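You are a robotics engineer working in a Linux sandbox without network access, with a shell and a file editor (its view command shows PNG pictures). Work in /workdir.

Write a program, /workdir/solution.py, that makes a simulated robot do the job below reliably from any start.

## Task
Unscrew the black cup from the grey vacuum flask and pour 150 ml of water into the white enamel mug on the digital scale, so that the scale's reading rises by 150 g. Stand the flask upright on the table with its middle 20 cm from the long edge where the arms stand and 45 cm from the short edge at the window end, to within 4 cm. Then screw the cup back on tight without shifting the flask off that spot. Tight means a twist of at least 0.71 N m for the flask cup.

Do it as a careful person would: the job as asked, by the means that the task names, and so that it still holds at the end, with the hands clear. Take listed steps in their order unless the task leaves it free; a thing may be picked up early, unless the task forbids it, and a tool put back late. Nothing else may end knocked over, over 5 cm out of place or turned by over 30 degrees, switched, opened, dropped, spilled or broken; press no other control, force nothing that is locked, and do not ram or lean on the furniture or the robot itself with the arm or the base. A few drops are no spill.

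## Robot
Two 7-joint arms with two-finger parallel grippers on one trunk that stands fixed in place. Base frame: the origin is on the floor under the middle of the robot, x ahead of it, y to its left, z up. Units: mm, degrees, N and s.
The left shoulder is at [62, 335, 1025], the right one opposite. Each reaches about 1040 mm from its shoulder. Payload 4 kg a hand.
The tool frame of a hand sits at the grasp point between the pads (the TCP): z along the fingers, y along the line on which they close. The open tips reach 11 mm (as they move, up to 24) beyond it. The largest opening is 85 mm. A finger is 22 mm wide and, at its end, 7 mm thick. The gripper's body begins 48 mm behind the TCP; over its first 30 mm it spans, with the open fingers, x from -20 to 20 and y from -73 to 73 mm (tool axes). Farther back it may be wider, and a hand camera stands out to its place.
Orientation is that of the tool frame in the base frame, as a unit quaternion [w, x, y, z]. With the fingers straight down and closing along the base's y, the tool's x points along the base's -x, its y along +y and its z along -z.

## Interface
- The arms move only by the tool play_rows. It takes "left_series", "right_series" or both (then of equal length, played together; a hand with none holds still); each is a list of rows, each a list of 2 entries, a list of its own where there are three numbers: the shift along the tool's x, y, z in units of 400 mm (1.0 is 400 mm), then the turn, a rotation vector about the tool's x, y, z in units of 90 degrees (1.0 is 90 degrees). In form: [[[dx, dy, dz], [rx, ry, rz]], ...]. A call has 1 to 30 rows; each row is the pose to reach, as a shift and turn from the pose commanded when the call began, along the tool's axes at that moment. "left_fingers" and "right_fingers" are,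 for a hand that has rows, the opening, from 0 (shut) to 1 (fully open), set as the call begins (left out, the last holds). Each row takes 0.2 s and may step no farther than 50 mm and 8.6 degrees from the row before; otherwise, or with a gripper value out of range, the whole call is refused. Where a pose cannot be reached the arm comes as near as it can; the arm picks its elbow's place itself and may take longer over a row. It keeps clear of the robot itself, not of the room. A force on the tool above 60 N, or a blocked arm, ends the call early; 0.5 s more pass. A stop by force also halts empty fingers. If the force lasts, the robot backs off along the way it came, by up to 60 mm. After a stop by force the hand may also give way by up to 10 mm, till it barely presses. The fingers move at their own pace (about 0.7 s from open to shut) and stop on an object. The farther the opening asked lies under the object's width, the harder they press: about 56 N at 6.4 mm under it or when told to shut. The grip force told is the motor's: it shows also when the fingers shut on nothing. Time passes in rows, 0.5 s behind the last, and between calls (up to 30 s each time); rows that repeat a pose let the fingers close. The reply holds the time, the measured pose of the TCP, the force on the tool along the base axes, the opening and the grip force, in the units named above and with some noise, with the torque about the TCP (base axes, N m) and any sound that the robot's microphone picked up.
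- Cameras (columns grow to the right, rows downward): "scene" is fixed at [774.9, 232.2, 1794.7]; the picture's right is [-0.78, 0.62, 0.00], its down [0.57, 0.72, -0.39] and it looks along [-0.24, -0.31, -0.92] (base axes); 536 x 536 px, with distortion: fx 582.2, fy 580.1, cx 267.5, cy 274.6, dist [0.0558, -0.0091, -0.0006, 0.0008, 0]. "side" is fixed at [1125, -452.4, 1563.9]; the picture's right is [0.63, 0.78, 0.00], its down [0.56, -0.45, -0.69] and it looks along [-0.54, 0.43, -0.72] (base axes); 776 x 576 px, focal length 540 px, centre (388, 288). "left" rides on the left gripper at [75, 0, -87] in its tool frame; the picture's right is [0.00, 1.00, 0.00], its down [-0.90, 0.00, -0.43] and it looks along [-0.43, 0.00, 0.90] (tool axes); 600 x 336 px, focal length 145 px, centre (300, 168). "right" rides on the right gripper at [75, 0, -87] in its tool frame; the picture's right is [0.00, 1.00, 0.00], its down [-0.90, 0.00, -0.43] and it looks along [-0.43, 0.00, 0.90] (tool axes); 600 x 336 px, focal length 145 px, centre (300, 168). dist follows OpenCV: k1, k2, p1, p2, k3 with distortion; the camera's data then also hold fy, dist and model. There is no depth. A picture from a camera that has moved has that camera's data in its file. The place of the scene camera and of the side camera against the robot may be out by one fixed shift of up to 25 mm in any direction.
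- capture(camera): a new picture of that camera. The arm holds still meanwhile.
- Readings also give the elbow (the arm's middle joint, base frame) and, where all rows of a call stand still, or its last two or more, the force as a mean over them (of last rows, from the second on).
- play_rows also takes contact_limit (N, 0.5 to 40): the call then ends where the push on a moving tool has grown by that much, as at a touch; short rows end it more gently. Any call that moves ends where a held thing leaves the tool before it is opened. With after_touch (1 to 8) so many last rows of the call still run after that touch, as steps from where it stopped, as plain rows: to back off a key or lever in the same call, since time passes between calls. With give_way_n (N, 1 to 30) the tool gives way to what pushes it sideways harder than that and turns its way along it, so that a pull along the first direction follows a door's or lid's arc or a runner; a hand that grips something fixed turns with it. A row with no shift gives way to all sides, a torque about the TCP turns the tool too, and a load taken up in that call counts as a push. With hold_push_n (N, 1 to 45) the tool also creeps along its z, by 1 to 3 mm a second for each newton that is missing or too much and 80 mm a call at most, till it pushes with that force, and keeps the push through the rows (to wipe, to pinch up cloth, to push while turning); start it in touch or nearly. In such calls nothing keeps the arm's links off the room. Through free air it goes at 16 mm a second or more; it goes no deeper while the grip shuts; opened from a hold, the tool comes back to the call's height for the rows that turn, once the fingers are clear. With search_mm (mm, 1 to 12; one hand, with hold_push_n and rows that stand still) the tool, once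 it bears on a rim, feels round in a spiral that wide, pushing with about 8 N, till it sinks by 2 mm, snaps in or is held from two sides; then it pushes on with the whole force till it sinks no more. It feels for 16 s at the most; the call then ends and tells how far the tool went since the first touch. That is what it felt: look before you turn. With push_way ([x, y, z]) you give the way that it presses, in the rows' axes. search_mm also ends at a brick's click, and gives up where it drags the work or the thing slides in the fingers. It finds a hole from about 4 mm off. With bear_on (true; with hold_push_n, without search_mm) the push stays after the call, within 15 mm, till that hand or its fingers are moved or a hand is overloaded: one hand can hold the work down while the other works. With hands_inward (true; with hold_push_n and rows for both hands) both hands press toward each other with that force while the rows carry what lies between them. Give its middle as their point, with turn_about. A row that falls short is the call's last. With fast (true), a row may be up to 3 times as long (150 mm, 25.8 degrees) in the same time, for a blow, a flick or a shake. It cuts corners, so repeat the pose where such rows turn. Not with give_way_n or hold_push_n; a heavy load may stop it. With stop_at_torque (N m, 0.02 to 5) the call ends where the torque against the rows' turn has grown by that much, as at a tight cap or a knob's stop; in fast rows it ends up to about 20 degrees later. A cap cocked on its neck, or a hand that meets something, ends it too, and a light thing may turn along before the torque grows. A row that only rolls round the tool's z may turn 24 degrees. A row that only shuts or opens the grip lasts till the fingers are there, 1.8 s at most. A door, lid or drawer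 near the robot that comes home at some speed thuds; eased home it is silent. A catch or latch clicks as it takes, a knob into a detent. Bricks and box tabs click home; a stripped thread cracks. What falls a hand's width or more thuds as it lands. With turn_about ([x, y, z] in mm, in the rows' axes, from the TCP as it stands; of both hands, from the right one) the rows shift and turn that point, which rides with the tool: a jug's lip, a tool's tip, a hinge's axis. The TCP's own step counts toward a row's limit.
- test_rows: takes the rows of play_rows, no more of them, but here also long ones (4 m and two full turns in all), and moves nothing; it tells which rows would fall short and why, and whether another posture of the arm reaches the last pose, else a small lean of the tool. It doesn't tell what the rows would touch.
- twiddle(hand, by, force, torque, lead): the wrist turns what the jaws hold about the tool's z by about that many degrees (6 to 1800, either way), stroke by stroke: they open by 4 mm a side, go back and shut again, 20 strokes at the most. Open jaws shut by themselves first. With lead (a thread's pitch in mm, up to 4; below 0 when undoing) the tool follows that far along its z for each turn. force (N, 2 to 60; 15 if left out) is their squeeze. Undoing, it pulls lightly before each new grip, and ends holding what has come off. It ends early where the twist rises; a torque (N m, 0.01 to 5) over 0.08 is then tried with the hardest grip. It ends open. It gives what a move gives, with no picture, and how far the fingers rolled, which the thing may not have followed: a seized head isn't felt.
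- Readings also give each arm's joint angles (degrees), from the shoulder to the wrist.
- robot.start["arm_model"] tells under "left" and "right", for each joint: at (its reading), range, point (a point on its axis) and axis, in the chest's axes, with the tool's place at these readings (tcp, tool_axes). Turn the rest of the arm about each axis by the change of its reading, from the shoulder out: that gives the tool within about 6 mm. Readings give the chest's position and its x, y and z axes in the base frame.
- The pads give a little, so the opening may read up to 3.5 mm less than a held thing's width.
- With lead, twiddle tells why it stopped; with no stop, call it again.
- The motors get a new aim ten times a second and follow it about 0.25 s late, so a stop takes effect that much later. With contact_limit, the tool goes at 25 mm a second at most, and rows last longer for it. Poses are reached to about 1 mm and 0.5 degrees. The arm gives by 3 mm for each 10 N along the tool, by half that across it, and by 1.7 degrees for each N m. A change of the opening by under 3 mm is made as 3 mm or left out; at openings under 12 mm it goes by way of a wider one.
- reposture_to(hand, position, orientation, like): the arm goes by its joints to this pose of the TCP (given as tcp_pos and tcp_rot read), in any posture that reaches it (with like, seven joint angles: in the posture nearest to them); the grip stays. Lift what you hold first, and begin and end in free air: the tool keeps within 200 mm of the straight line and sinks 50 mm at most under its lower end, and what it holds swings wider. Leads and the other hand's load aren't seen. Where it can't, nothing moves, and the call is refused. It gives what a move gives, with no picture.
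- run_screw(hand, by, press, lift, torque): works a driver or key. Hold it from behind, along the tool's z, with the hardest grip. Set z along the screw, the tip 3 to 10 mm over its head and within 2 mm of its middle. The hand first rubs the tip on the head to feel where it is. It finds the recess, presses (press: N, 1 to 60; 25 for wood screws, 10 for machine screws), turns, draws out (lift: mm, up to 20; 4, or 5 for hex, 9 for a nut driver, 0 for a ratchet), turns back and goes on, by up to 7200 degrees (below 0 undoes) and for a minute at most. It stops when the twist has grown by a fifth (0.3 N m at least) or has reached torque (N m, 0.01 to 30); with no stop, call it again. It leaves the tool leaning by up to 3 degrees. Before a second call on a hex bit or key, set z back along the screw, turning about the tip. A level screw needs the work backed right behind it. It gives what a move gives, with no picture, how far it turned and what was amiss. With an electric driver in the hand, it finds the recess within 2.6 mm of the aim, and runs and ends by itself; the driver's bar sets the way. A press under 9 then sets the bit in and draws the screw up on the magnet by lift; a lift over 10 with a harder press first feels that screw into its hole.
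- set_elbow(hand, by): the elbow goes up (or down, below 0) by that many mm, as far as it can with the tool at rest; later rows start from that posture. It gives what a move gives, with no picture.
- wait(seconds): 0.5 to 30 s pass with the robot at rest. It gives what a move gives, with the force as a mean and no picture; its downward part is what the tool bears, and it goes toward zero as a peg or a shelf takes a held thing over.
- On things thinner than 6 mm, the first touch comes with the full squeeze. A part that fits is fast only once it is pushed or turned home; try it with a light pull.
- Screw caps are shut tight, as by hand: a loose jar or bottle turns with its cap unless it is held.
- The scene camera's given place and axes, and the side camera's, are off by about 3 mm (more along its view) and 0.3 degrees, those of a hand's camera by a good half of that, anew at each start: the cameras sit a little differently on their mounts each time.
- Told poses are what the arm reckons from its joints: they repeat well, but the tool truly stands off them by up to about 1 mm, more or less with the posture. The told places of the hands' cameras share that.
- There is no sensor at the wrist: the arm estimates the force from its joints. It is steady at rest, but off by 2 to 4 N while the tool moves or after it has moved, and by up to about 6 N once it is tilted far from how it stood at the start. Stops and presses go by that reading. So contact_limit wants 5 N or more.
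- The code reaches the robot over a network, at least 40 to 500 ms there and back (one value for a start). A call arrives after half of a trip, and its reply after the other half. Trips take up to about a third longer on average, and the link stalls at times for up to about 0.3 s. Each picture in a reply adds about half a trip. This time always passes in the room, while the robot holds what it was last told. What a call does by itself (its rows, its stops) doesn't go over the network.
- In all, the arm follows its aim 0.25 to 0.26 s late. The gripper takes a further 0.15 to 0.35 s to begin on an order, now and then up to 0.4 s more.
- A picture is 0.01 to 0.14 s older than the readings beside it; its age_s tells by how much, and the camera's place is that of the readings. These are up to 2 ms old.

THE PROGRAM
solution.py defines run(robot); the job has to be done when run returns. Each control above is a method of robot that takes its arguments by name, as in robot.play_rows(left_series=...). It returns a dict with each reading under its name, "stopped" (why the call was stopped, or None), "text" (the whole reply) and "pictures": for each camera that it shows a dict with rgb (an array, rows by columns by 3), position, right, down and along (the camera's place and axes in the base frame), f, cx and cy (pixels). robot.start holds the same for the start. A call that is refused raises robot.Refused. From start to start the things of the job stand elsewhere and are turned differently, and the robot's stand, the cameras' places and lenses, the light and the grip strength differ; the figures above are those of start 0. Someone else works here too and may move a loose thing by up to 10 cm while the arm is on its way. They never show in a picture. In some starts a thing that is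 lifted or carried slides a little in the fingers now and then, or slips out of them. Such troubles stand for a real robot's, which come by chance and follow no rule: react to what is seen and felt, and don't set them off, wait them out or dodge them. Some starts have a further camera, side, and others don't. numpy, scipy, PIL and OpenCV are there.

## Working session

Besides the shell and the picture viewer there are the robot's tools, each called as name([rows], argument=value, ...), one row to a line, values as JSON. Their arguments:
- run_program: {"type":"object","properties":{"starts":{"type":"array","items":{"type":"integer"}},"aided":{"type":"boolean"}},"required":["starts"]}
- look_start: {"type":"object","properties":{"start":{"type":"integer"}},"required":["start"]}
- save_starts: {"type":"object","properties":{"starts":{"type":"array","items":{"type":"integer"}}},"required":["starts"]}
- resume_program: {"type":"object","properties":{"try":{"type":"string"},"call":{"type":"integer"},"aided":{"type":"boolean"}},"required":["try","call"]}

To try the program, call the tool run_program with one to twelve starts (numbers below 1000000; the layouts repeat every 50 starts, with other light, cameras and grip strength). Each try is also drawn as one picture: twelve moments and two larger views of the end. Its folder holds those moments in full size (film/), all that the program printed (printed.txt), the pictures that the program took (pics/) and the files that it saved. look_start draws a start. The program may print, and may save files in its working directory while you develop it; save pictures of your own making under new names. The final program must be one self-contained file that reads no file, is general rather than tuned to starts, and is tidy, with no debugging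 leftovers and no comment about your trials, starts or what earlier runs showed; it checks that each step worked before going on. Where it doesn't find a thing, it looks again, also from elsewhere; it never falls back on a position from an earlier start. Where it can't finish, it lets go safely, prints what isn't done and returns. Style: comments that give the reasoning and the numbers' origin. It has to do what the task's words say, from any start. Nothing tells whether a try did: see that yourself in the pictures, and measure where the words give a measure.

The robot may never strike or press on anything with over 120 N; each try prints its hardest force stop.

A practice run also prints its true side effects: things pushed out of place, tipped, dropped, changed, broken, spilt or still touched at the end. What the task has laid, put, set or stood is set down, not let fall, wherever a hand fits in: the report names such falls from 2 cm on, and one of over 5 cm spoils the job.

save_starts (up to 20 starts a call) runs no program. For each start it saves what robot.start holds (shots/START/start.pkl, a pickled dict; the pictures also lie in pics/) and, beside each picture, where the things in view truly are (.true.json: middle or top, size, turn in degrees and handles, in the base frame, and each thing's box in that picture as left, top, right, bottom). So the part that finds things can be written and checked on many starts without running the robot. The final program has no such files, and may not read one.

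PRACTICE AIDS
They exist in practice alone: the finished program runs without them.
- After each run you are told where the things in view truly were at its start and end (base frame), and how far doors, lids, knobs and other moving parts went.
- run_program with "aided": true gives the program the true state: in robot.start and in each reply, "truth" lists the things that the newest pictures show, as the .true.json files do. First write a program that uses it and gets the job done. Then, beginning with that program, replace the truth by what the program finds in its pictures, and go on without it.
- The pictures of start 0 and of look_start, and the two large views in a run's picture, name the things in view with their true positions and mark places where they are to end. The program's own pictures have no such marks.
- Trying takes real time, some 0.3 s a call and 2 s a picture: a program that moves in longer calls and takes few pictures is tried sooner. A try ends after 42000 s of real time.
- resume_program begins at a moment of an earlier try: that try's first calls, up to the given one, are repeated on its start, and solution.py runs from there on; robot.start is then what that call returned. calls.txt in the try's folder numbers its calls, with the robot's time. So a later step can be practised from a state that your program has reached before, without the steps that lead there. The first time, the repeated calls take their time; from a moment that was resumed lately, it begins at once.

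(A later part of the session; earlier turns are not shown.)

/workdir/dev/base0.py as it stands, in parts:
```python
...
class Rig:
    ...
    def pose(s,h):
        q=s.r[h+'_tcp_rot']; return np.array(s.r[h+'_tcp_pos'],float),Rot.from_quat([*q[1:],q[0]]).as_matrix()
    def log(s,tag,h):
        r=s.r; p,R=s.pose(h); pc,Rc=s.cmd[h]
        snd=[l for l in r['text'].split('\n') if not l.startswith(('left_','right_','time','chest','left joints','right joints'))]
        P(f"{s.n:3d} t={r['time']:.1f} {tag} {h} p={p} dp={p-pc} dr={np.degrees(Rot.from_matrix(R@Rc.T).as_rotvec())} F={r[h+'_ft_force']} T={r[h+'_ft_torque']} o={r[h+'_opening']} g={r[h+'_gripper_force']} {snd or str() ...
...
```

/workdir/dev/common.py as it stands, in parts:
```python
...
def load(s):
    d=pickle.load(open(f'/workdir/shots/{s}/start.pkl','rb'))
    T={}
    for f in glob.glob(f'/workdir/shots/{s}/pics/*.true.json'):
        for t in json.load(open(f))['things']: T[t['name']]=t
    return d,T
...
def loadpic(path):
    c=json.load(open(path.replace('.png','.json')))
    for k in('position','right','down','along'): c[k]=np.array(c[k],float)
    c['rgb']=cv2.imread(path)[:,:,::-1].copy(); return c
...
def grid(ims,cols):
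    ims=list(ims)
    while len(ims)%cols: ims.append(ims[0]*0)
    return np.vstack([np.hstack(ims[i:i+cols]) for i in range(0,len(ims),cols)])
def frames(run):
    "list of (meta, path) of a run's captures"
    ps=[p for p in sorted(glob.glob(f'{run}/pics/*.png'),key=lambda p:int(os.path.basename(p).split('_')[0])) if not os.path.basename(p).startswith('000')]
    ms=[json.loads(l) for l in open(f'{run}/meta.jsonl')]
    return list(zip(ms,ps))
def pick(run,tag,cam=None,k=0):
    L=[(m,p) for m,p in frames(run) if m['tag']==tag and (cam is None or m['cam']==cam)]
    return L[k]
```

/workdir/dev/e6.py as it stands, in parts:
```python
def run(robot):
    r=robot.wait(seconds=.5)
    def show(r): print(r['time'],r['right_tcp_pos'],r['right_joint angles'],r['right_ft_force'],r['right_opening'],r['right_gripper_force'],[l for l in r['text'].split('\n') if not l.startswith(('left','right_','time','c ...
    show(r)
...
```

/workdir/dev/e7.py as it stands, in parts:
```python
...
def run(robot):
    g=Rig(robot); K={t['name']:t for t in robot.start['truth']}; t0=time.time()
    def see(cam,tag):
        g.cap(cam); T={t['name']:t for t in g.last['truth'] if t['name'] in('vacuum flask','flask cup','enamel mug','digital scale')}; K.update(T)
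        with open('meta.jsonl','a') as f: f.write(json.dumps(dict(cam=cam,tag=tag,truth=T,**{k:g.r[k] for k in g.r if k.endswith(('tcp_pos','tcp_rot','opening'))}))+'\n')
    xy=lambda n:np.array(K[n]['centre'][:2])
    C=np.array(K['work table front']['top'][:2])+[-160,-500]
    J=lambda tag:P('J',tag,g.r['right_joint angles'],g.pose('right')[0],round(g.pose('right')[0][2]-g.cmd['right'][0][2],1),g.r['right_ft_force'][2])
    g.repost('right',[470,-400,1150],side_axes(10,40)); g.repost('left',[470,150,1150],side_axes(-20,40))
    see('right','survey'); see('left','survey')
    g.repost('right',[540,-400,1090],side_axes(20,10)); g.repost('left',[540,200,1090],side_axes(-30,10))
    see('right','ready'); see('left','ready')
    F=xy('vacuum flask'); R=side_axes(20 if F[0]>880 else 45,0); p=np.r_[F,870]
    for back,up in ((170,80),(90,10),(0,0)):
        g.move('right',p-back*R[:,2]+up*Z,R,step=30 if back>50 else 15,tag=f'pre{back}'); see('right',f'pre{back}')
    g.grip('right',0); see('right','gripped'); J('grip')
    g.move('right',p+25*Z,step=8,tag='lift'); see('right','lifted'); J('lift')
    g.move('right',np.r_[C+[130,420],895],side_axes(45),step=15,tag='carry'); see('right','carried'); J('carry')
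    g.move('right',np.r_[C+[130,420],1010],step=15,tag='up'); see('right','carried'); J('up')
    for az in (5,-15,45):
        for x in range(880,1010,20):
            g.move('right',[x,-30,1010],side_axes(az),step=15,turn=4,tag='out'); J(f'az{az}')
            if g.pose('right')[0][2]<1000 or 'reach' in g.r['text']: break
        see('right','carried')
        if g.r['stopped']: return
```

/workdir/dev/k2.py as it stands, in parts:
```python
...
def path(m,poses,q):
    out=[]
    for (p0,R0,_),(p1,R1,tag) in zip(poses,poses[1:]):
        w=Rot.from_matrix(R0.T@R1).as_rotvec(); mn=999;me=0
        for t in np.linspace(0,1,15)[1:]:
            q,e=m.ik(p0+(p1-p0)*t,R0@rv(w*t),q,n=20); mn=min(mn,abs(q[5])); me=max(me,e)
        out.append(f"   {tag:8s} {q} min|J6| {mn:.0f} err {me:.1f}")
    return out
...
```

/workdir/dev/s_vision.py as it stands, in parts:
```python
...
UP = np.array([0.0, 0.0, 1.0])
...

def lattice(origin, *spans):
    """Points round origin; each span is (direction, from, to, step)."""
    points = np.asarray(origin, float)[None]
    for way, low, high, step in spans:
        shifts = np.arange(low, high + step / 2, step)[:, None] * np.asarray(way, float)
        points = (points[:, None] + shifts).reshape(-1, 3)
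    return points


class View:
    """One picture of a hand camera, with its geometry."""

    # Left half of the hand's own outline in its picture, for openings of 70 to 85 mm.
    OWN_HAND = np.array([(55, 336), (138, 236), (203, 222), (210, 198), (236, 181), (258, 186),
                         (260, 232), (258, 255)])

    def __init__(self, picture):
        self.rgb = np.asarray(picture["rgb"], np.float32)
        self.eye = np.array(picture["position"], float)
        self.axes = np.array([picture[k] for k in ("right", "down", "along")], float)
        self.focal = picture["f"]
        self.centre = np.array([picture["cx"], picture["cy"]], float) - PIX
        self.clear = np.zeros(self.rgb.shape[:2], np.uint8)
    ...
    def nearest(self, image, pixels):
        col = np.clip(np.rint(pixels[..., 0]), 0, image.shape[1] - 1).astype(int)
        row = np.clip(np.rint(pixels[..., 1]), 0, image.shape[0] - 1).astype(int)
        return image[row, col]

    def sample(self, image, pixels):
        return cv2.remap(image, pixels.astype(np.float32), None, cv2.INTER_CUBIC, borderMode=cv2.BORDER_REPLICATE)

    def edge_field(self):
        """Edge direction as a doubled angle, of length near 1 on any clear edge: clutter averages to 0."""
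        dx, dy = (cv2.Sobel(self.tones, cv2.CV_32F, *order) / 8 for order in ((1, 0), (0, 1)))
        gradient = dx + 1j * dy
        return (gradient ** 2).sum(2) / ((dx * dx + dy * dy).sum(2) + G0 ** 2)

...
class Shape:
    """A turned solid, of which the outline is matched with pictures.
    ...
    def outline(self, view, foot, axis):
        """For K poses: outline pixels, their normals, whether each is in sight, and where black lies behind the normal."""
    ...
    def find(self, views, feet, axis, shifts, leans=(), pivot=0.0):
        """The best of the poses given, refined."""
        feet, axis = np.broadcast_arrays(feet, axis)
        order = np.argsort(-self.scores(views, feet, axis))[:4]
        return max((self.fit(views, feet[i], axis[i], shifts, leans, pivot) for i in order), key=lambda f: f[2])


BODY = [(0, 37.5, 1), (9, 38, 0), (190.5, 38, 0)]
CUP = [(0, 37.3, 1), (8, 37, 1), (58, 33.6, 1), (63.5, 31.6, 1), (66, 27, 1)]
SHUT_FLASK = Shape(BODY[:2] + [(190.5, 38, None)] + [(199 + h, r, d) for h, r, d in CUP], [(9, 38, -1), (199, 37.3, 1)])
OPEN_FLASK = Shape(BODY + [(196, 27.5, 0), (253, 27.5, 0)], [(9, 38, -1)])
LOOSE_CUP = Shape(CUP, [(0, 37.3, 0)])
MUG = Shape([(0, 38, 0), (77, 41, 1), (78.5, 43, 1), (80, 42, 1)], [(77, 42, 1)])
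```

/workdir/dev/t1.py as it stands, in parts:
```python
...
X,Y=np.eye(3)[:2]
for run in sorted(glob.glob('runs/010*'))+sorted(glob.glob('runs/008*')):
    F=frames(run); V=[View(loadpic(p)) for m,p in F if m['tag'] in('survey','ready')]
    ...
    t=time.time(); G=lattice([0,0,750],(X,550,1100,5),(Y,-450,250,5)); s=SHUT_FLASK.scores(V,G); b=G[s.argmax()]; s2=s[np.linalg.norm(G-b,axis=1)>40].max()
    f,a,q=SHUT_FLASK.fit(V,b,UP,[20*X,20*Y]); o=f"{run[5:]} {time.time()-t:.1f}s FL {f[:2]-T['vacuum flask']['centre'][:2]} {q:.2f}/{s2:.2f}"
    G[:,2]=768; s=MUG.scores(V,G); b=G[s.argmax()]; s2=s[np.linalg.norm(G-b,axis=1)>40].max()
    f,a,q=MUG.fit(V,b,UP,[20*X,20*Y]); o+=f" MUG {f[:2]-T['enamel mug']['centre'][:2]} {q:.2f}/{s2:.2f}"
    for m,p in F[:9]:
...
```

```bash
cd /workdir && cat >> dev/common.py <<'E'
def overlay(view,items,box=None,k=3):
    im=np.clip(view.rgb,0,255).astype(np.uint8); im=(255*(im/255)**.75).astype(np.uint8)
    P=[it[0].outline(view,it[1],it[2]) for it in items]
    if box is None:
        c=P[0][0][0][P[0][2][0]]; c=(c.min(0)+c.max(0))/2 if len(c) else np.array([300,168]); w=600/k; box=(int(np.clip(c[0]-w*.375,0,600-w*.75)),int(np.clip(c[1]-w/2,0,max(0,336-w))),int(w*.75),int(w))
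    x,y,w,h=box; im=cv2.resize(np.ascontiguousarray(im[y:y+h,x:x+w]),None,fx=k,fy=k,interpolation=cv2.INTER_CUBIC)
    for px,n,sh,dk in P:
        for p,nn,d in zip(px[0][sh[0]],n[0][sh[0]],dk[sh[0]]):
            a=(p-[x,y]+.5)*k-.5; cv2.circle(im,tuple(np.rint(a).astype(int).tolist()),1,(255,0,0),-1)
            if d: cv2.line(im,tuple(np.rint(a+nn*d*3).astype(int).tolist()),tuple(np.rint(a+nn*d*6).astype(int).tolist()),(0,255,0))
    return cv2.resize(im,(450,600))[:,:,::-1]
E
cat > dev/t2.py <<'E'
import sys,time; sys.path.insert(0,'dev')
from common import *; from s_vision import *
np.set_printoptions(precision=1,suppress=True,linewidth=200)
X,Y=np.eye(3)[:2]; ims=[]
for run,tag,sh,name,off,k in (('008_start7','gripped',SHUT_FLASK,'vacuum flask',[0,0,-126.5],2),('008_start7','pre170',SHUT_FLASK,'vacuum flask',[0,0,-126.5],4),('008_start22','seat40',OPEN_FLASK,'vacuum flask',[0,0,-126.5],2),('008_start22','over',LOOSE_CUP,'flask cup',[0,0,-33],3),
   ('008_start7','read',MUG,'enamel mug',[0,16,-40],3),('008_start7','mugview',MUG,'enamel mug',[0,16,-40],6),('010_start8','ready',MUG,'enamel mug',[0,16,-40],8),('008_start7','pre35',MUG,'enamel mug',[0,16,-40],6)):
    m,p=pick('runs/'+run,tag); v=View(loadpic(p)); tr=np.array(m['truth'][name]['centre'])+off
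    f,a,q=sh.find([v],lattice(tr,(X,-5,5,1),(Y,-5,5,1),(UP,-3,3,1)),UP,[5*X,5*Y,5*UP]); print(tag,f-tr,q); ims.append(overlay(v,[(sh,f,a)],k=k))
cv2.imwrite('dev/z.png',grid(ims,4))
E
python3 dev/t2.py
```

```text
gripped [ 0.1 -0.3  1.8] 0.6106246660241764
pre170 [2.9 2.5 1.8] 0.7566245466652777
seat40 [-1.   0.   1.8] 0.540547574074492
over [-1.4  1.   0.4] 0.5145228707261125
read [-2.2  2.5  3.4] 0.675703671854733
mugview [-7.8  7.4  8.2] 0.5796752231393627
ready [-3.3 -5.1 -2.5] 0.36398083827753375
pre35 [-0.9 -5.7  2.7] 0.30573172619484223
```

View /workdir/dev/z.png

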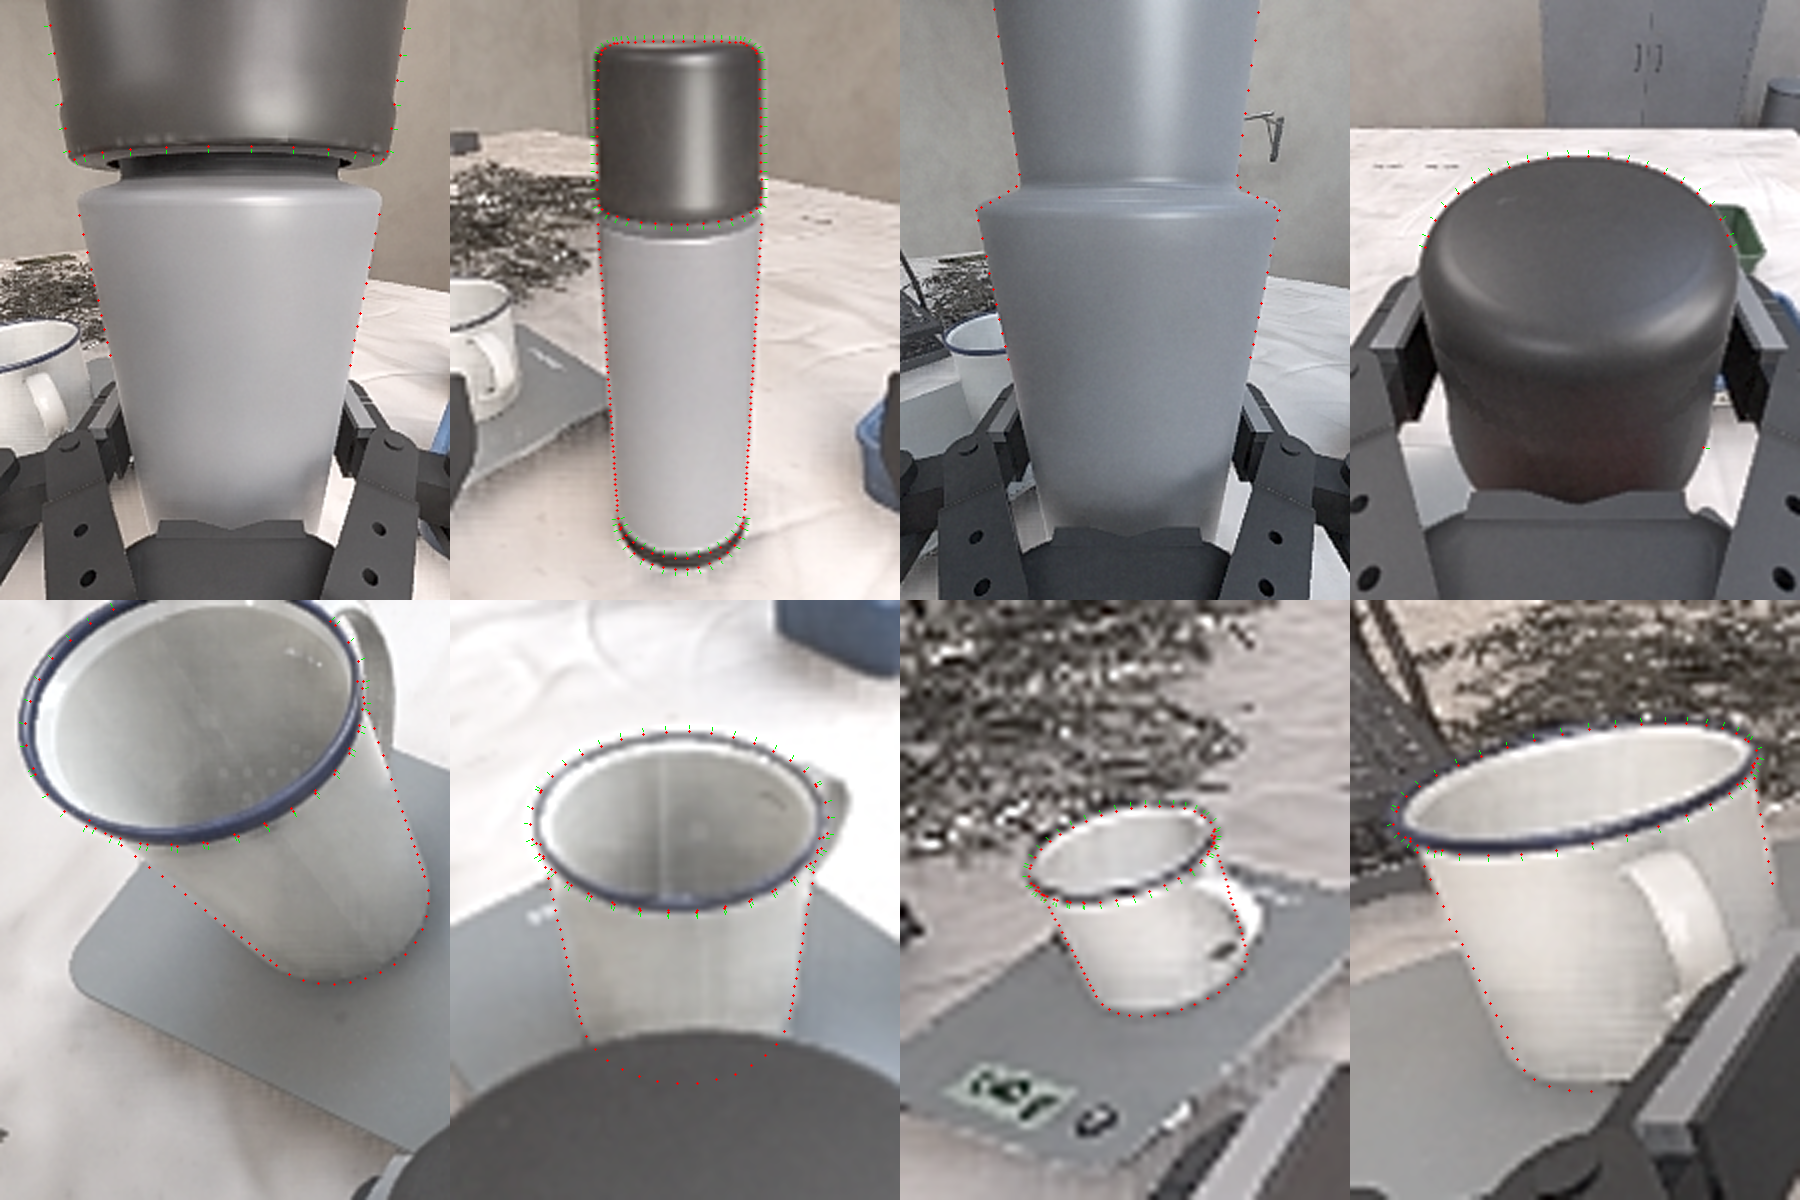

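```bash
cd /workdir && python3 - <<'E'
s=open('dev/s_vision.py').read()
s=s.replace("""(236, 181), (258, 186),
                         (260, 232), (258, 255)])""","""(236, 183), (254, 190),
                         (260, 226), (246, 232), (250, 256)])""")
s=s.replace("MUG = Shape([(0, 38, 0), (77, 41, 1), (78.5, 43, 1), (80, 42, 1)], [(77, 42, 1)])","MUG = Shape([(0, 37.5, -1), (35, 39, 0), (76, 41, None), (78.5, 44, 1), (80.5, 42.5, 1)], [(76, 42, 1)])")
s=s.replace("(190.5, 38","(191.5, 38").replace("(196, 27.5, 0)","(197, 27.5, 0)")
s=s.replace('''    def edge_field''','''    def level(self, middle, yaw, width, depth, grain):
        """The level plane through middle, as seen from above by someone facing along yaw, and where it is in sight."""
        right, down = np.meshgrid(*(np.arange(grain / 2, size, grain) - size / 2 for size in (width, depth)))
        pixels = self.pixels(middle + right[..., None] * heading(yaw - 90) - down[..., None] * heading(yaw))
        return self.sample(self.rgb, pixels), self.nearest(self.clear, pixels) > 0

    def edge_field''')
s=s.replace('''def lattice''','''def heading(degrees):
    return np.array([np.cos(np.radians(degrees)), np.sin(np.radians(degrees)), 0.0])


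def lattice''')
s+='''

def table_edge(views, yaw, middle, length):
    """The edge of the pale table top that faces against yaw: a point on it, its inward normal and its score.

    Lines near middle are tried; the edge is bright all along its inner side and darker beyond.
    """
    best = (None, None, 0.0)
    for turn in yaw + np.arange(-8, 8.1, 0.5):
        total = count = 0
        for view in views:
            plane, seen = view.level(middle, turn, length, 600, 3)
            light = np.log(np.maximum(plane[..., 1:].mean(2), 20))
            step = np.minimum(light[:-8], light[3:-5]) - np.maximum(light[5:-3], light[8:])
            seen = seen[:-8] & seen[8:]
            total = total + (np.clip(step / 0.25, -1, 1) * seen).sum(1)
            count = count + seen.sum(1)
        score = np.convolve(total / (count + 30), [0.25, 0.5, 0.25], "same")
        row = score.argmax()
        if score[row] > best[2]:
            best = (middle + (300 - 3 * (row + 4.5)) * heading(turn), heading(turn), score[row])
    return best


def greenness(plane):
    return (plane[..., 1] - (plane[..., 0] + plane[..., 2]) / 2) / (plane.mean(-1) + 30)


def finger_offset(view):
    """Columns by which the two finger tips' mirror line misses the picture's centre."""
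    edges = np.abs(cv2.Sobel(view.tones[180:262, :, 0], cv2.CV_32F, 1, 0)) ** 0.5
    edges *= cv2.erode(view.tones[180:262, :, 0], np.ones((1, 5))) < 70
    edges -= cv2.blur(edges, (15, 1))
    shifts = np.arange(-14, 15)
    match = [(edges[:, 150:262] * edges[:, 449 + k:337 + k:-1]).sum() for k in shifts]
    return shifts[np.argmax(match)] / 2
'''
open('dev/s_vision.py','w').write(s)
E
cat > dev/t3.py <<'E'
import sys,time; sys.path.insert(0,'dev')
from common import *; from s_vision import *
np.set_printoptions(precision=1,suppress=True,linewidth=200)
X,Y=np.eye(3)[:2]
def tool(m,h):
    q=m[h+'_tcp_rot']; return np.array(m[h+'_tcp_pos']),Rotation.from_quat([*q[1:],q[0]]).as_matrix()
ims=[]
for run in sorted(glob.glob('runs/010*'))+sorted(glob.glob('runs/008*')):
    F=frames(run); V=[View(loadpic(p)) for m,p in F if m['tag'] in('survey','ready')]
    d,T=load(int(run.split('start')[1])%50); C=np.array(T['work table front']['top'])+[-160,-500,0]
    t=time.time(); p,n,s=table_edge(V,0,np.array([650,0,750.]),900); p2,n2,s2=table_edge(V,90,p+[300,-550,0],560)
    m,pp=pick(run,'gripped'); P,R=tool(m,'right'); v=View(loadpic(pp))
    f,a,q=SHUT_FLASK.find([v],lattice(P-120*UP,(X,-5,5,1),(Y,-5,5,1)),UP,[5*X,5*Y,2*UP])
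    print(run[5:],f'{time.time()-t:.1f}s {p[0]-C[0]:.0f} {n[1]*57:.1f} {s:.2f} | {p2[1]-C[1]:.0f} {n2[0]*57:.1f} {s2:.2f}',[float(finger_offset(View(loadpic(p)))) for m,p in F[:8] if m['cam']=='right'],R.T@(f+120*UP-P))
    if '010' in run:
        L=[v.level(C+[150,550,18],0,500,300,2) for v in V]; g=sum(np.clip(greenness(a),-.1,.1)*b for a,b in L)/np.maximum(1,sum(b*1. for a,b in L))
        ims+=[np.clip(L[1][0],0,255).astype(np.uint8)[:,:,::-1],np.dstack([np.clip(128+g*1200,0,255).astype(np.uint8)]*3)]
cv2.imwrite('dev/z.png',grid(ims,4))
E
python3 dev/t3.py
```

```text
010_start11 1.5s -4 0.0 0.69 | -1 0.5 0.48 [-1.0, -1.0, -1.0, -1.0, -1.0, -1.5] [-0.3  1.  -1.4]
010_start24 1.6s -18 0.0 0.64 | 4 0.0 0.51 [-3.0, -2.5, -2.5, -2.5, -3.0, -3.0] [-1.4 -0.3  0.7]
010_start25 1.4s -17 0.5 0.71 | -3 0.0 0.64 [0.5, 0.5, 0.5, 0.5, 0.5, 0.5] [-0.9  1.6 -1.5]
010_start30 1.5s -4 0.0 0.45 | 4 2.0 0.24 [-1.0, -1.0, -1.5, -1.0, -1.0, -1.0] [ 0.2  1.1 -2.2]
010_start62 1.3s -0 0.0 0.45 | 4 2.5 0.22 [-0.5, -0.5, -0.5, -0.5, -0.5, -0.5] [-0.3  1.5 -2.6]
010_start66 1.4s -14 0.0 0.71 | -2 0.0 0.50 [0.5, 0.5, 0.5, 0.5, 0.5, 1.0] [0.8 2.  2.3]
010_start8 1.4s -14 0.0 0.58 | 10 2.5 0.17 [-0.5, -0.5, -1.0, -0.5, -1.0, -0.5] [-1.   1.1  0.4]
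010_start84 1.5s -24 0.0 0.68 | 4 2.0 0.20 [0.0, 0.5, 0.0, 0.0, 0.5, 0.5] [ 0.   2.  -1.7]
008_start1 0.7s -18 0.0 0.72 | -2 0.5 0.51 [0.5, 0.5, 0.5, 0.5, 0.5, 0.5, 0.5] [ 0.6  2.  -2. ]
008_start12 0.7s -18 0.0 0.76 | -2 0.0 0.71 [-0.5, -0.5, -0.5, -0.5, -0.5, -0.5, -0.5] [ 0.1  1.3 -1.9]
008_start14 0.7s -5 0.5 0.43 | 4 2.0 0.25 [1.5, 1.5, 1.5, 1.5, 1.5, 1.5, 1.5] [-0.   2.2 -1.4]
008_start17 0.7s -16 0.0 0.63 | -4 0.0 0.46 [-0.5, -0.5, -0.5, -0.5, -0.5, -0.5, -0.5] [ 0.1  1.6 -1. ]
008_start2 0.7s -10 0.0 0.66 | -5 0.5 0.42 [0.0, -0.5, 0.0, 0.0, 0.0, 0.0, 0.0] [0.1 1.8 0.5]
008_start22 0.8s -0 0.0 0.55 | 1 0.5 0.43 [-3.0, -3.0, -2.5, -2.5, -3.0, -3.0, -3.0] [-1.  -0.2 -1.2]
008_start23 0.7s -14 0.0 0.73 | 1 0.5 0.56 [0.5, 0.5, 0.5, 0.5, 1.0, 0.5, 0.5] [-0.1  2.1  0. ]
008_start3 0.8s -14 0.0 0.56 | 4 1.0 0.21 [2.0, 2.0, 1.5, 2.0, 2.0, 2.0, 2.5] [-0.4  3.  -0.2]
008_start4 0.8s -0 0.0 0.63 | 1 0.5 0.66 [0.5, 0.0, 0.5, 0.5, 0.5, 0.0, 0.0] [-0.8  1.6  2.6]
008_start6 0.8s -16 0.0 0.59 | -2 0.0 0.62 [0.0, 0.0, 0.0, 0.0, 0.0, 0.0, 0.0] [-0.2  1.8 -1.7]
008_start7 0.8s -10 0.5 0.62 | 1 0.0 0.69 [-1.5, -1.5, -1.5, -1.5, -1.5, -2.0, -2.0] [0.1 0.5 0. ]
008_start9 0.8s -14 0.0 0.73 | 4 0.5 0.50 [-1.5, -1.5, -1.5, -1.5, -1.5, -1.5, -1.5] [ 0.9  0.6 -0.6]
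```

View /workdir/dev/z.png

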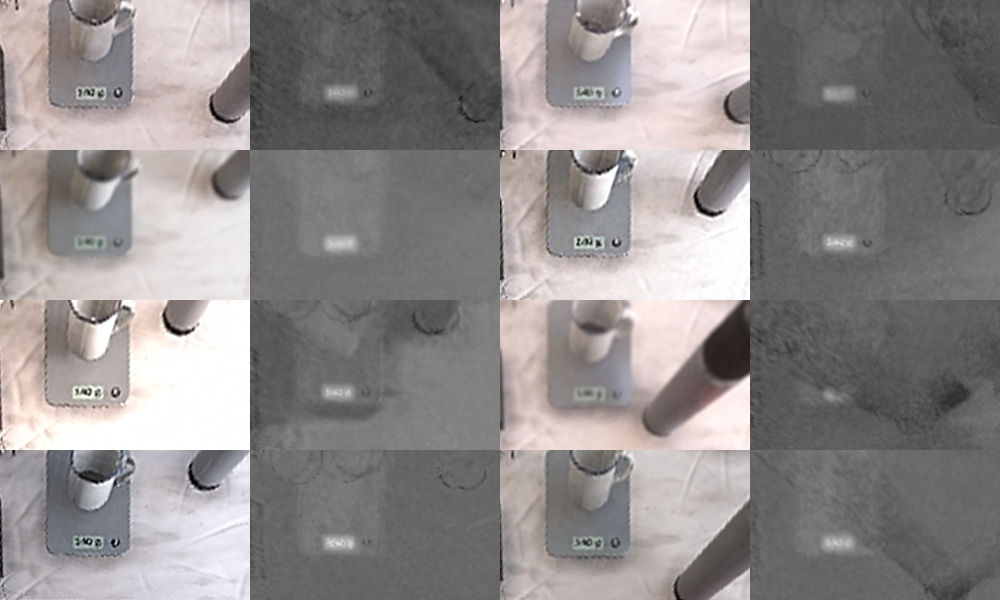

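```bash
cd /workdir && python3 - <<'E'
import sys,time; sys.path.insert(0,'dev')
from common import *; from s_vision import *
np.set_printoptions(precision=2,suppress=True,linewidth=200)
ims=[]
for run in ('010_start8','010_start30','008_start3','010_start84','008_start14','010_start24'):
    m,p=pick('runs/'+run,'survey','right'); c=loadpic(p); ims.append(cv2.imread(p))
    q=m['right_tcp_rot']; R=Rotation.from_quat([*q[1:],q[0]]).as_matrix(); print(R.T@(c['position']-m['right_tcp_pos']),R.T@c['along'],{k:v for k,v in c.items() if k not in('rgb','position','right','down','along')})
cv2.imwrite('dev/z.png',grid(ims,3))
E
```

```text
[ 75.29   1.69 -87.87] [-0.43 -0.    0.9 ] {'f': 145.0, 'cx': 300.0, 'cy': 168.0, 'age_s': 0.131}
[ 75.31   1.71 -87.97] [-0.43  0.    0.9 ] {'f': 145.0, 'cx': 300.0, 'cy': 168.0, 'age_s': 0.045}
[ 75.34   1.5  -87.99] [-0.43 -0.    0.9 ] {'f': 145.0, 'cx': 300.0, 'cy': 168.0, 'age_s': 0.029}
[ 75.42   1.84 -87.89] [-0.43 -0.    0.9 ] {'f': 145.0, 'cx': 300.0, 'cy': 168.0, 'age_s': 0.018}
[ 75.33   1.45 -87.63] [-0.43 -0.    0.9 ] {'f': 145.0, 'cx': 300.0, 'cy': 168.0, 'age_s': 0.019}
[ 75.45   1.4  -87.89] [-0.43 -0.    0.9 ] {'f': 145.0, 'cx': 300.0, 'cy': 168.0, 'age_s': 0.099}
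```

View /workdir/dev/z.png

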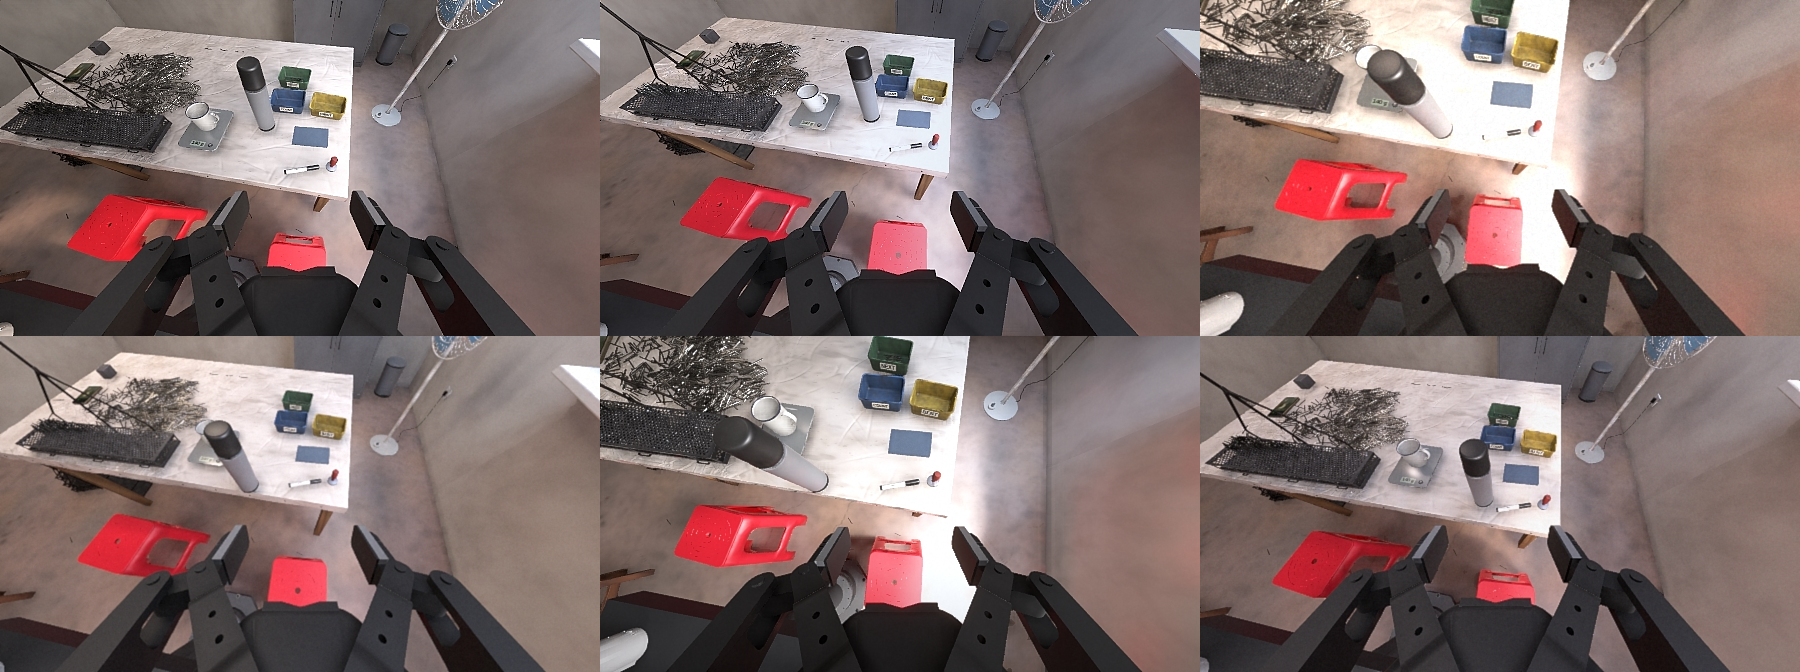

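View /workdir/dev/z.png

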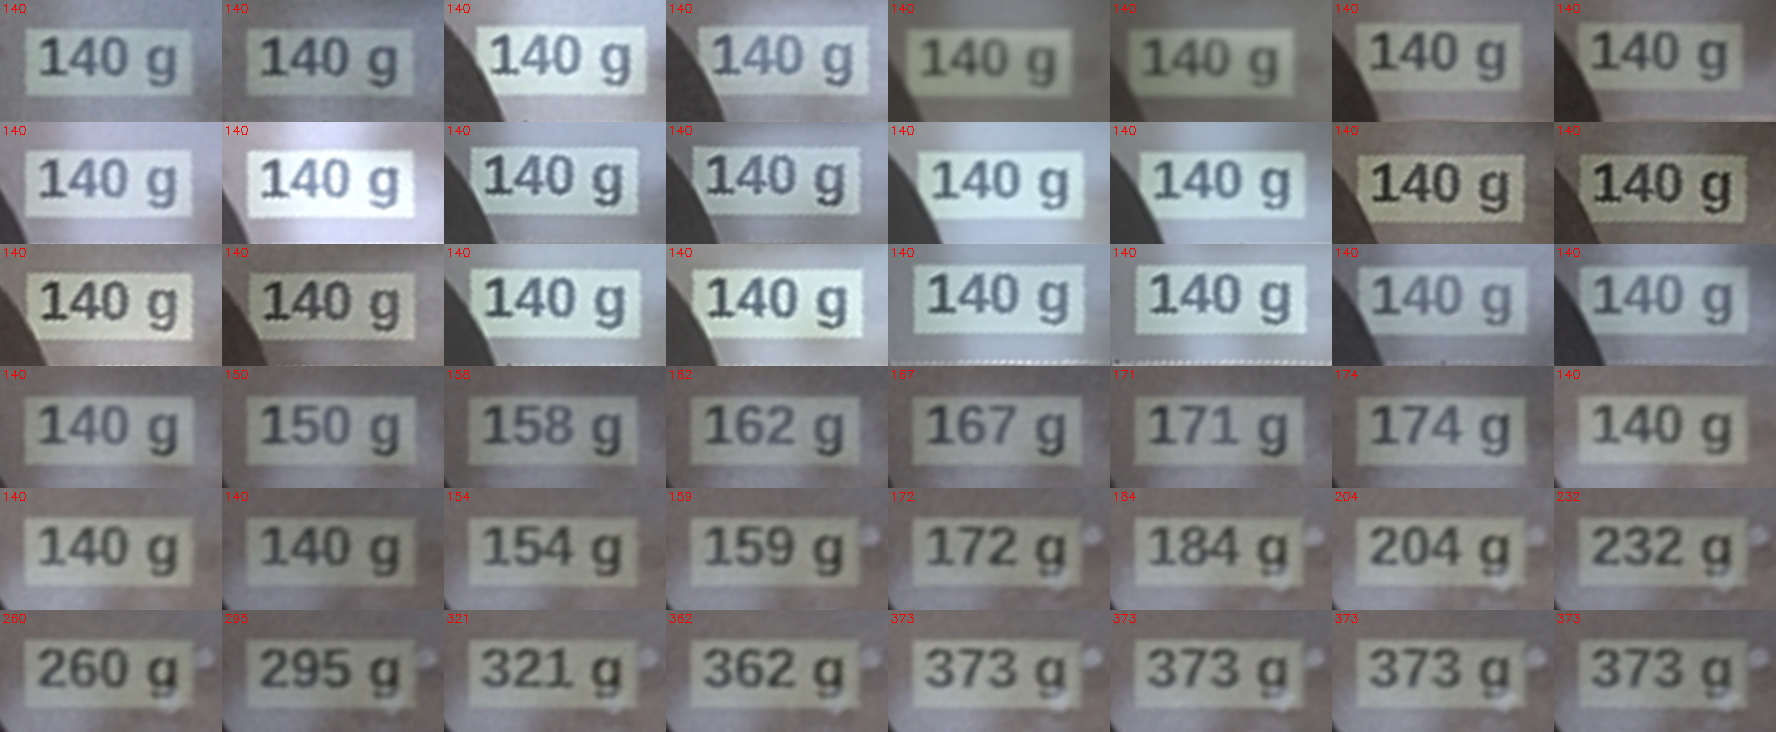

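```bash
cd /workdir && cat > dev/learn.py <<'E'
import sys; sys.path.insert(0,'dev')
from t4 import *
def ink(v,mid,yaw,w,h,g):
    a=v.level(mid,yaw,w+12,h+12,.5)[0].mean(2); bg=cv2.GaussianBlur(cv2.morphologyEx(a,cv2.MORPH_CLOSE,np.ones((15,15))),(0,0),3)
    a=1-a/bg; a=a[12:-12,12:-12]; return cv2.resize(a,None,fx=.5/g,fy=.5/g,interpolation=cv2.INTER_AREA)
Y=np.array([0,1,0.]);X=np.array([1,0,0.])
S0=S[24:]; V=[View(loadpic(p)) for p,_,_ in S0]
v=V[-1]; a=ink(v,D+1.8*X+20.3*Y,0,11,18,.5)
print([(p,round(float(np.corrcoef(a.ravel(),ink(v,D+1.8*X+(20.3-2*p)*Y,0,11,18,.5).ravel())[0,1]),3)) for p in (10.8,10.9,11,11.1,11.2,11.3)])
T={}
for v,(p,D,n) in zip(V,S0):
    for k,ch in enumerate(str(n)):
        a=v.level(D+1.2*X+(20.3-11*k)*Y,0,11,17,1)[0].mean(2); T.setdefault(ch,[]).append((a.mean()-a)/a.std())
    if n==140 or p.startswith('runs/006'):
        a=v.level(D-2.3*X-19.2*Y,0,11,17,1)[0].mean(2); T.setdefault('g',[]).append((a.mean()-a)/a.std())
G=[np.mean(T[c],0) for c in '0123456789g']; G=[np.clip((g-np.percentile(g,8))/(np.percentile(g,97)-np.percentile(g,8)),0,1) for g in G]
open('dev/glyphs.txt','w').write('\n'.join(' '.join(''.join('.123456789'[int(round(x*9))] for x in g[r]) for g in G) for r in range(17)))
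E
python3 dev/learn.py; cat dev/glyphs.txt
```

```text
[(10.8, 0.869), (10.9, 0.917), (11, 0.951), (11.1, 0.974), (11.2, 0.983), (11.3, 0.979)]
...1111...1 11111111... ...11111111 ...1111.... 1111.111111 111111111.. 1...1...... 11111111111 ....1111..1 ....1111... .........1.
.1234432111 112333211.. .134443311. .134443211. 1111134431. 23444444321 ..13443211. 24444444331 .1234432111 .1244542111 .1234312331
13688875321 13588852..1 25888876421 26898886421 11113687521 37988887631 .2578886321 58999888852 14778776421 14788875311 24677556752
26997788631 36999962..1 58997789731 59997799732 1.126999521 49986665531 25898888631 46777789953 37986578841 37987788521 48875468962
38963358741 57789952..1 68852369842 68741369841 ..14799952. 59952111111 48963256421 12222379842 59951148952 59852368731 6873.148952
59831148851 44348951... 4541.159842 342..169841 .1367888521 59841.....1 5983..121.1 .....379621 5984..49962 6961.147841 785...26861
5972..38962 11.38951..1 111..169842 1..11368621 .2576578511 699644432.1 697312221.. 11..258731. 47851269841 6861..48963 784...26851
5972..38963 1.148951..1 ....1589631 ..1357873.. 14763368511 69997887521 7986666531. 11.148851.. 1577668962. 6873.159963 784...27962
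6972..37972 1.148951..1 ..125897411 .125898631. 36731268521 68975689741 79976688631 ...37973... .378788741. 47865579963 7851..38961
6962..37973 1.148951..1 .13688631.1 ..134677531 5762.278521 34421258963 79852258852 ..149951... 26864467643 25787789962 68741158961
6972..38962 1.138951..1 .268852...1 ..11.158851 78643589743 11....37974 6972..37962 ..27983...1 58731.37975 .2444358851 47875579962
6873..38951 ...38851..1 258852....1 232...38962 78776799864 121...27974 6862..27962 ..38962...1 6961..27985 .121..38841 14676568962
47852148841 1.148841..1 489841.1111 6752.159952 34554589853 4652.148963 4773..37852 .148951..12 6962..27973 24421158731 12442148961
15875579621 23469864321 69985445542 68865689841 ..11137862. 58864579841 36764468731 .159841..12 58742358851 35765688521 24431159951
.368888741. 46788877641 58887678752 3578888741. .....26741. 3688888751. 13677777411 .25873....1 2577678852. 147778763.. 47864589831
.13555531.. 3455444442. 23444345431 .1345442... .....13431. .24565542.. .13455531.. .13542..... .24555542.. .1344442... 2588789741.
...1111.... ..1........ .......11.. ........... ......111.. ..11111.... ...111..... ...11...... ...1111.... ...1....... .23455421..
```

```bash
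cd /workdir && cat > dev/learn.py <<'E'
import sys; sys.path.insert(0,'dev')
from t4 import *
Y=np.array([0,1,0.]);X=np.array([1,0,0.])
S0=S[24:]; V=[View(loadpic(p)) for p,_,_ in S0]; T={}
def cell(v,mid):
    a=v.level(mid,0,19,25,.25)[0].mean(2); c=a[16:-16,16:-16]; lo,hi=np.percentile(c,[3,90]); return (hi-a)/(hi-lo)
for v,(p,D,n) in zip(V,S0):
    for k,ch in enumerate(str(n)): T.setdefault(ch,[]).append(cell(v,D+1.2*X+(20.8-11.2*k)*Y))
    if n==140 or p.startswith('runs/006'): T.setdefault('g',[]).append(cell(v,D-2.7*X-18.8*Y))
G=[]
for c in '0123456789g':
    g=np.mean(T[c],0); g=g+1.2*(g-cv2.GaussianBlur(g,(0,0),5)); g=1/(1+np.exp(-(g-.55)*14))
    G.append(cv2.resize(g[16:-16,16:-16],(11,17),interpolation=cv2.INTER_AREA))
open('dev/glyphs.txt','w').write('\n'.join(''.join(''.join('.123456789'[int(round(x*9))] for x in g[r]) for g in G) for r in range(17)))
E
python3 dev/learn.py; cat dev/glyphs.txt; echo; grep -h " down right" runs/008_start{1,4,7,22}/log.txt | cut -c1-150;  grep -h " seat-5 left\| pull left" runs/008_start{1,22}/log.txt | cut -c1-150; python3 -c "
import pickle
d=pickle.load(open('shots/0/start.pkl','rb')); print({k:(type(v).__name__) for k,v in d['pictures']['left'].items()}); print(d['text'][-600:])"
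```

```text
.........................................................................................................................
...2343........121......134321.....144431.........231...13333432......3321....344432221....23321......2453......267512561
.17999971....489981....38999985...49999985......17997...899999995...3899995..59999999971.289999851..28999971...5999879992
.799989981..6999992...2999879994.4999879994.....59998..1999766763..399999993.3899879998..799657995.1899999971.39983.29992
19971.4994.29989991...59971.3996.6995..4996....289997..1996........8982.3761....1..4994.3996..1998.3995.15992.5992...6991
3993..1996.251.6991...154...1996.142...2996....799997..2994.......3993.............598..5994..1998.598...1995.697....4991
4991..1998.....6991.........3995.......5982...5972797..39972232...4992............3994..2895..4995.598....898.796....4991
4991...8981....7991........28992....157993...2982.597..499999997..599768874......1897....299669971.5993..29991797....5991
4991...8991....7991.......39994.....599981...793..597..4999669994.5999879994.....6992.....8999993..299954899816992...7991
599....8991....7981......49983......2558982.498...696...331..299816996..3998....1997.....598435973..599999998.49971.39991
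7991...997.....798......49981..........2998.8982139993........69925991...6991...5994....3993...8996..25313896..6999789991
6993...996.....698.....29971.....121....799199999999993.......69924991...6991...7991....599....6997.......894...376217991
1896..3994.....797....18994......7982..19981245545999613761..189812994...897...1997.....6991...6992.241..3993........6991
.599648991..136999421.4999733575.6999658995.......7981.4998447994..699426994...3996.....3995115997..798569981..574..3998.
.18999994..2899999998149999999981.58999996........696...59999997...17999997....5995......699999981..39999982...899779993.
..256663...1456533554..244323563...155542.........252....367653.....1466641....2651.......3677751....255541....27999983..
..................................................................................................................122....
 19 t=32.0 down right p=[ 830.4 -180.6  870.7] dp=[ 0.4 -0.6  6.7] dr=[0.07 0.03 0.  ] F=[-0.4, 0.1, -0.5] T=[0.75, -0.37, -0.03] o=73.3 g=56.1 
 86 t=146.0 down right p=[ 900.4 -148.9  877.3] dp=[ 0.4  1.1 13.3] dr=[ 0.03 -0.07 -0.1 ] F=[0.7, 1.6, 6.8] T=[0.33, -0.3, 0.16] o=72.1 g=50.1 
 19 t=40.2 down right p=[ 830.4 -179.9  869.9] dp=[0.4 0.1 5.9] dr=[ 0.03 -0.07 -0.1 ] F=[-5.0, 2.4, 7.2] T=[-0.9, 0.46, -0.2] o=73.7 g=54.3 
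 86 t=193.8 down right p=[ 900.  -150.   870.8] dp=[0.  0.  6.8] dr=[ 0.14 -0.12  0.  ] F=[-4.1, 1.0, 5.2] T=[-0.6, 0.04, -0.18] o=71.8 g=46.1 
 19 t=36.7 down right p=[ 780.  -129.8  869. ] dp=[0.  0.2 5. ] dr=[ 0.   -0.   -0.13] F=[-1.1, -1.5, 1.4] T=[0.39, -0.13, -0.07] o=73.3 g=50.0 
 86 t=165.3 down right p=[849.1 -99.5 890.6] dp=[-0.9  0.5 26.6] dr=[ 0.57 -0.73  0.18] F=[-5.3, -1.1, 25.2] T=[0.14, 0.24, -0.35] o=71.8 g=50.5 
 19 t=33.7 down right p=[ 831.1 -179.3  869.9] dp=[1.1 0.7 5.9] dr=[ 0.   -0.    0.08] F=[-3.6, 0.0, 3.3] T=[-0.04, 0.27, -0.38] o=72.4 g=56.9 
 86 t=155.6 down right p=[ 899.7 -150.1  868.7] dp=[-0.3 -0.1  4.7] dr=[ 0.03 -0.07 -0.1 ] F=[-2.3, 1.9, 2.0] T=[0.04, 0.22, -0.45] o=72.4 g=56.0 
 47 t=74.4 pull left p=[ 830.2 -177.8  984.7] dp=[-0.8   0.2  -6.98] dr=[ 0.15  0.39 -0.18] F=[-6.6, -3.4, 0.9] T=[-0.16, 0.45, -0.11] o=72.1 g=55.2 
 53 t=84.7 pull left p=[ 830.1 -177.4  986.4] dp=[-0.9   0.6  -5.95] dr=[-0.25  0.71 -0.06] F=[-5.6, -3.0, -0.9] T=[-0.19, 0.21, -0.15] o=73.3 g=56.9 
 59 t=95.1 pull left p=[ 830.3 -177.4  986.7] dp=[-0.7   0.6  -6.32] dr=[-0.25  0.39 -0.06] F=[-5.6, -4.6, -3.0] T=[0.12, -0.21, 0.11] o=73.3 g=55.9 
 65 t=105.6 pull left p=[ 830.2 -177.5  995. ] dp=[-0.8   0.5   1.31] dr=[-0.18 -0.02 -0.15] F=[-4.2, -4.7, 1.6] T=[-0.03, -0.15, 0.05] o=72.1 g=56.6 
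102 t=166.5 seat-5 left p=[ 900.4 -145.3 1004.7] dp=[-0.5  0.5  5.8] dr=[0.26 0.09 0.22] F=[-9.6, -2.2, 9.0] T=[-0.03, 0.36, 0.21] o=71.6 g=54.9 ['sto
 47 t=78.0 pull left p=[ 830.5 -179.7  985.2] dp=[-0.5   0.3  -6.48] dr=[-0.   0.3 -0. ] F=[-0.5, -2.5, -5.1] T=[0.11, -0.17, 0.34] o=72.0 g=57.5 
 53 t=89.5 pull left p=[ 830.9 -179.8  986.1] dp=[-0.1   0.2  -6.25] dr=[-0.07  0.3   0.09] F=[-2.4, -2.4, -4.9] T=[0.12, 0.0, 0.36] o=73.2 g=56.8 
 59 t=101.8 pull left p=[ 831.2 -179.7  986.4] dp=[ 0.2   0.3  -6.62] dr=[ 0.06  0.23 -0.25] F=[-0.5, -1.9, -3.6] T=[-0.02, -0.4, 0.2] o=73.2 g=56.4 
 65 t=112.3 pull left p=[ 830.4 -180.1  994.2] dp=[-0.6  -0.1   0.51] dr=[-0.16 -0.1   0.01] F=[-0.1, -0.9, -2.2] T=[0.17, -0.22, 0.1] o=71.5 g=57.7 
102 t=176.2 seat-5 left p=[ 898.2 -150.2  986.6] dp=[-0.3  0.1  5.2] dr=[ 0.09 -0.18  0.07] F=[-0.9, -0.8, 6.0] T=[0.42, 0.43, 0.04] o=71.5 g=57.3 
{'position': 'ndarray', 'right': 'ndarray', 'down': 'ndarray', 'along': 'ndarray', 'f': 'float', 'cx': 'float', 'cy': 'float', 'age_s': 'float', 'rgb': 'ndarray'}
ft_ft_force: [0.0, 0.0, 0.0]
left_ft_torque: [0.0, 0.0, 0.0]
left_opening: 85.2
left_gripper_force: 0.0
left_joint angles: [22.9, 6.0, -12.7, 79.2, 1.4, 94.9, 144.5]
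left_elbow: [102.0, 318.0, 1442.9]
right_tcp_pos: [406.1, -215.9, 1116.0]
right_tcp_rot: [0.001, 0.0, 1.0, 0.001]
right_ft_force: [0.0, 0.0, 0.0]
right_ft_torque: [0.0, 0.0, 0.0]
right_opening: 85.2
right_gripper_force: 0.1
right_joint angles: [-36.2, 20.2, -76.5, 84.8, 19.6, 90.1, 140.6]
right_elbow: [166.0, -421.1, 1421.8]
chest position: [-0.1, -0.2, 1024.9]
chest axes: [[1.0, -0.0002, 0.0], [0.0002, 1.0, 0.0], [0.0, 0.0, 1.0]]
```

```bash
cd /workdir && python3 - <<'E'
import numpy as np
for R in (31,34):
    h=np.arange(8,253,.5)+.25; r=np.where(h<193,R,23); 
    def V(th):
        d=np.clip(r-23+(253-h)/np.tan(np.radians(th)),0,2*r); a=np.arccos(1-d/r); return (r*r*(a-np.sin(a)*np.cos(a))).sum()*.5/1000
    print(R,*[f"{t}:{V(t):.0f}/{V(t-.5)-V(t+.5):.0f}" for t in (1,30,45,55,60,65,70,73,76,80,84,88,90,92,95,100)])
E
```

```text
31 1:658/1 30:636/1 45:620/1 55:601/3 60:583/4 65:558/6 70:519/10 73:484/14 76:434/20 80:329/30 84:205/31 88:89/26 90:42/21 92:10/10 95:1/1 100:0/0
34 1:771/1 30:750/1 45:733/1 55:712/3 60:691/5 65:661/7 70:614/12 73:572/17 76:511/25 80:390/34 84:253/34 88:125/29 90:70/25 92:28/17 95:4/3 100:0/0
```

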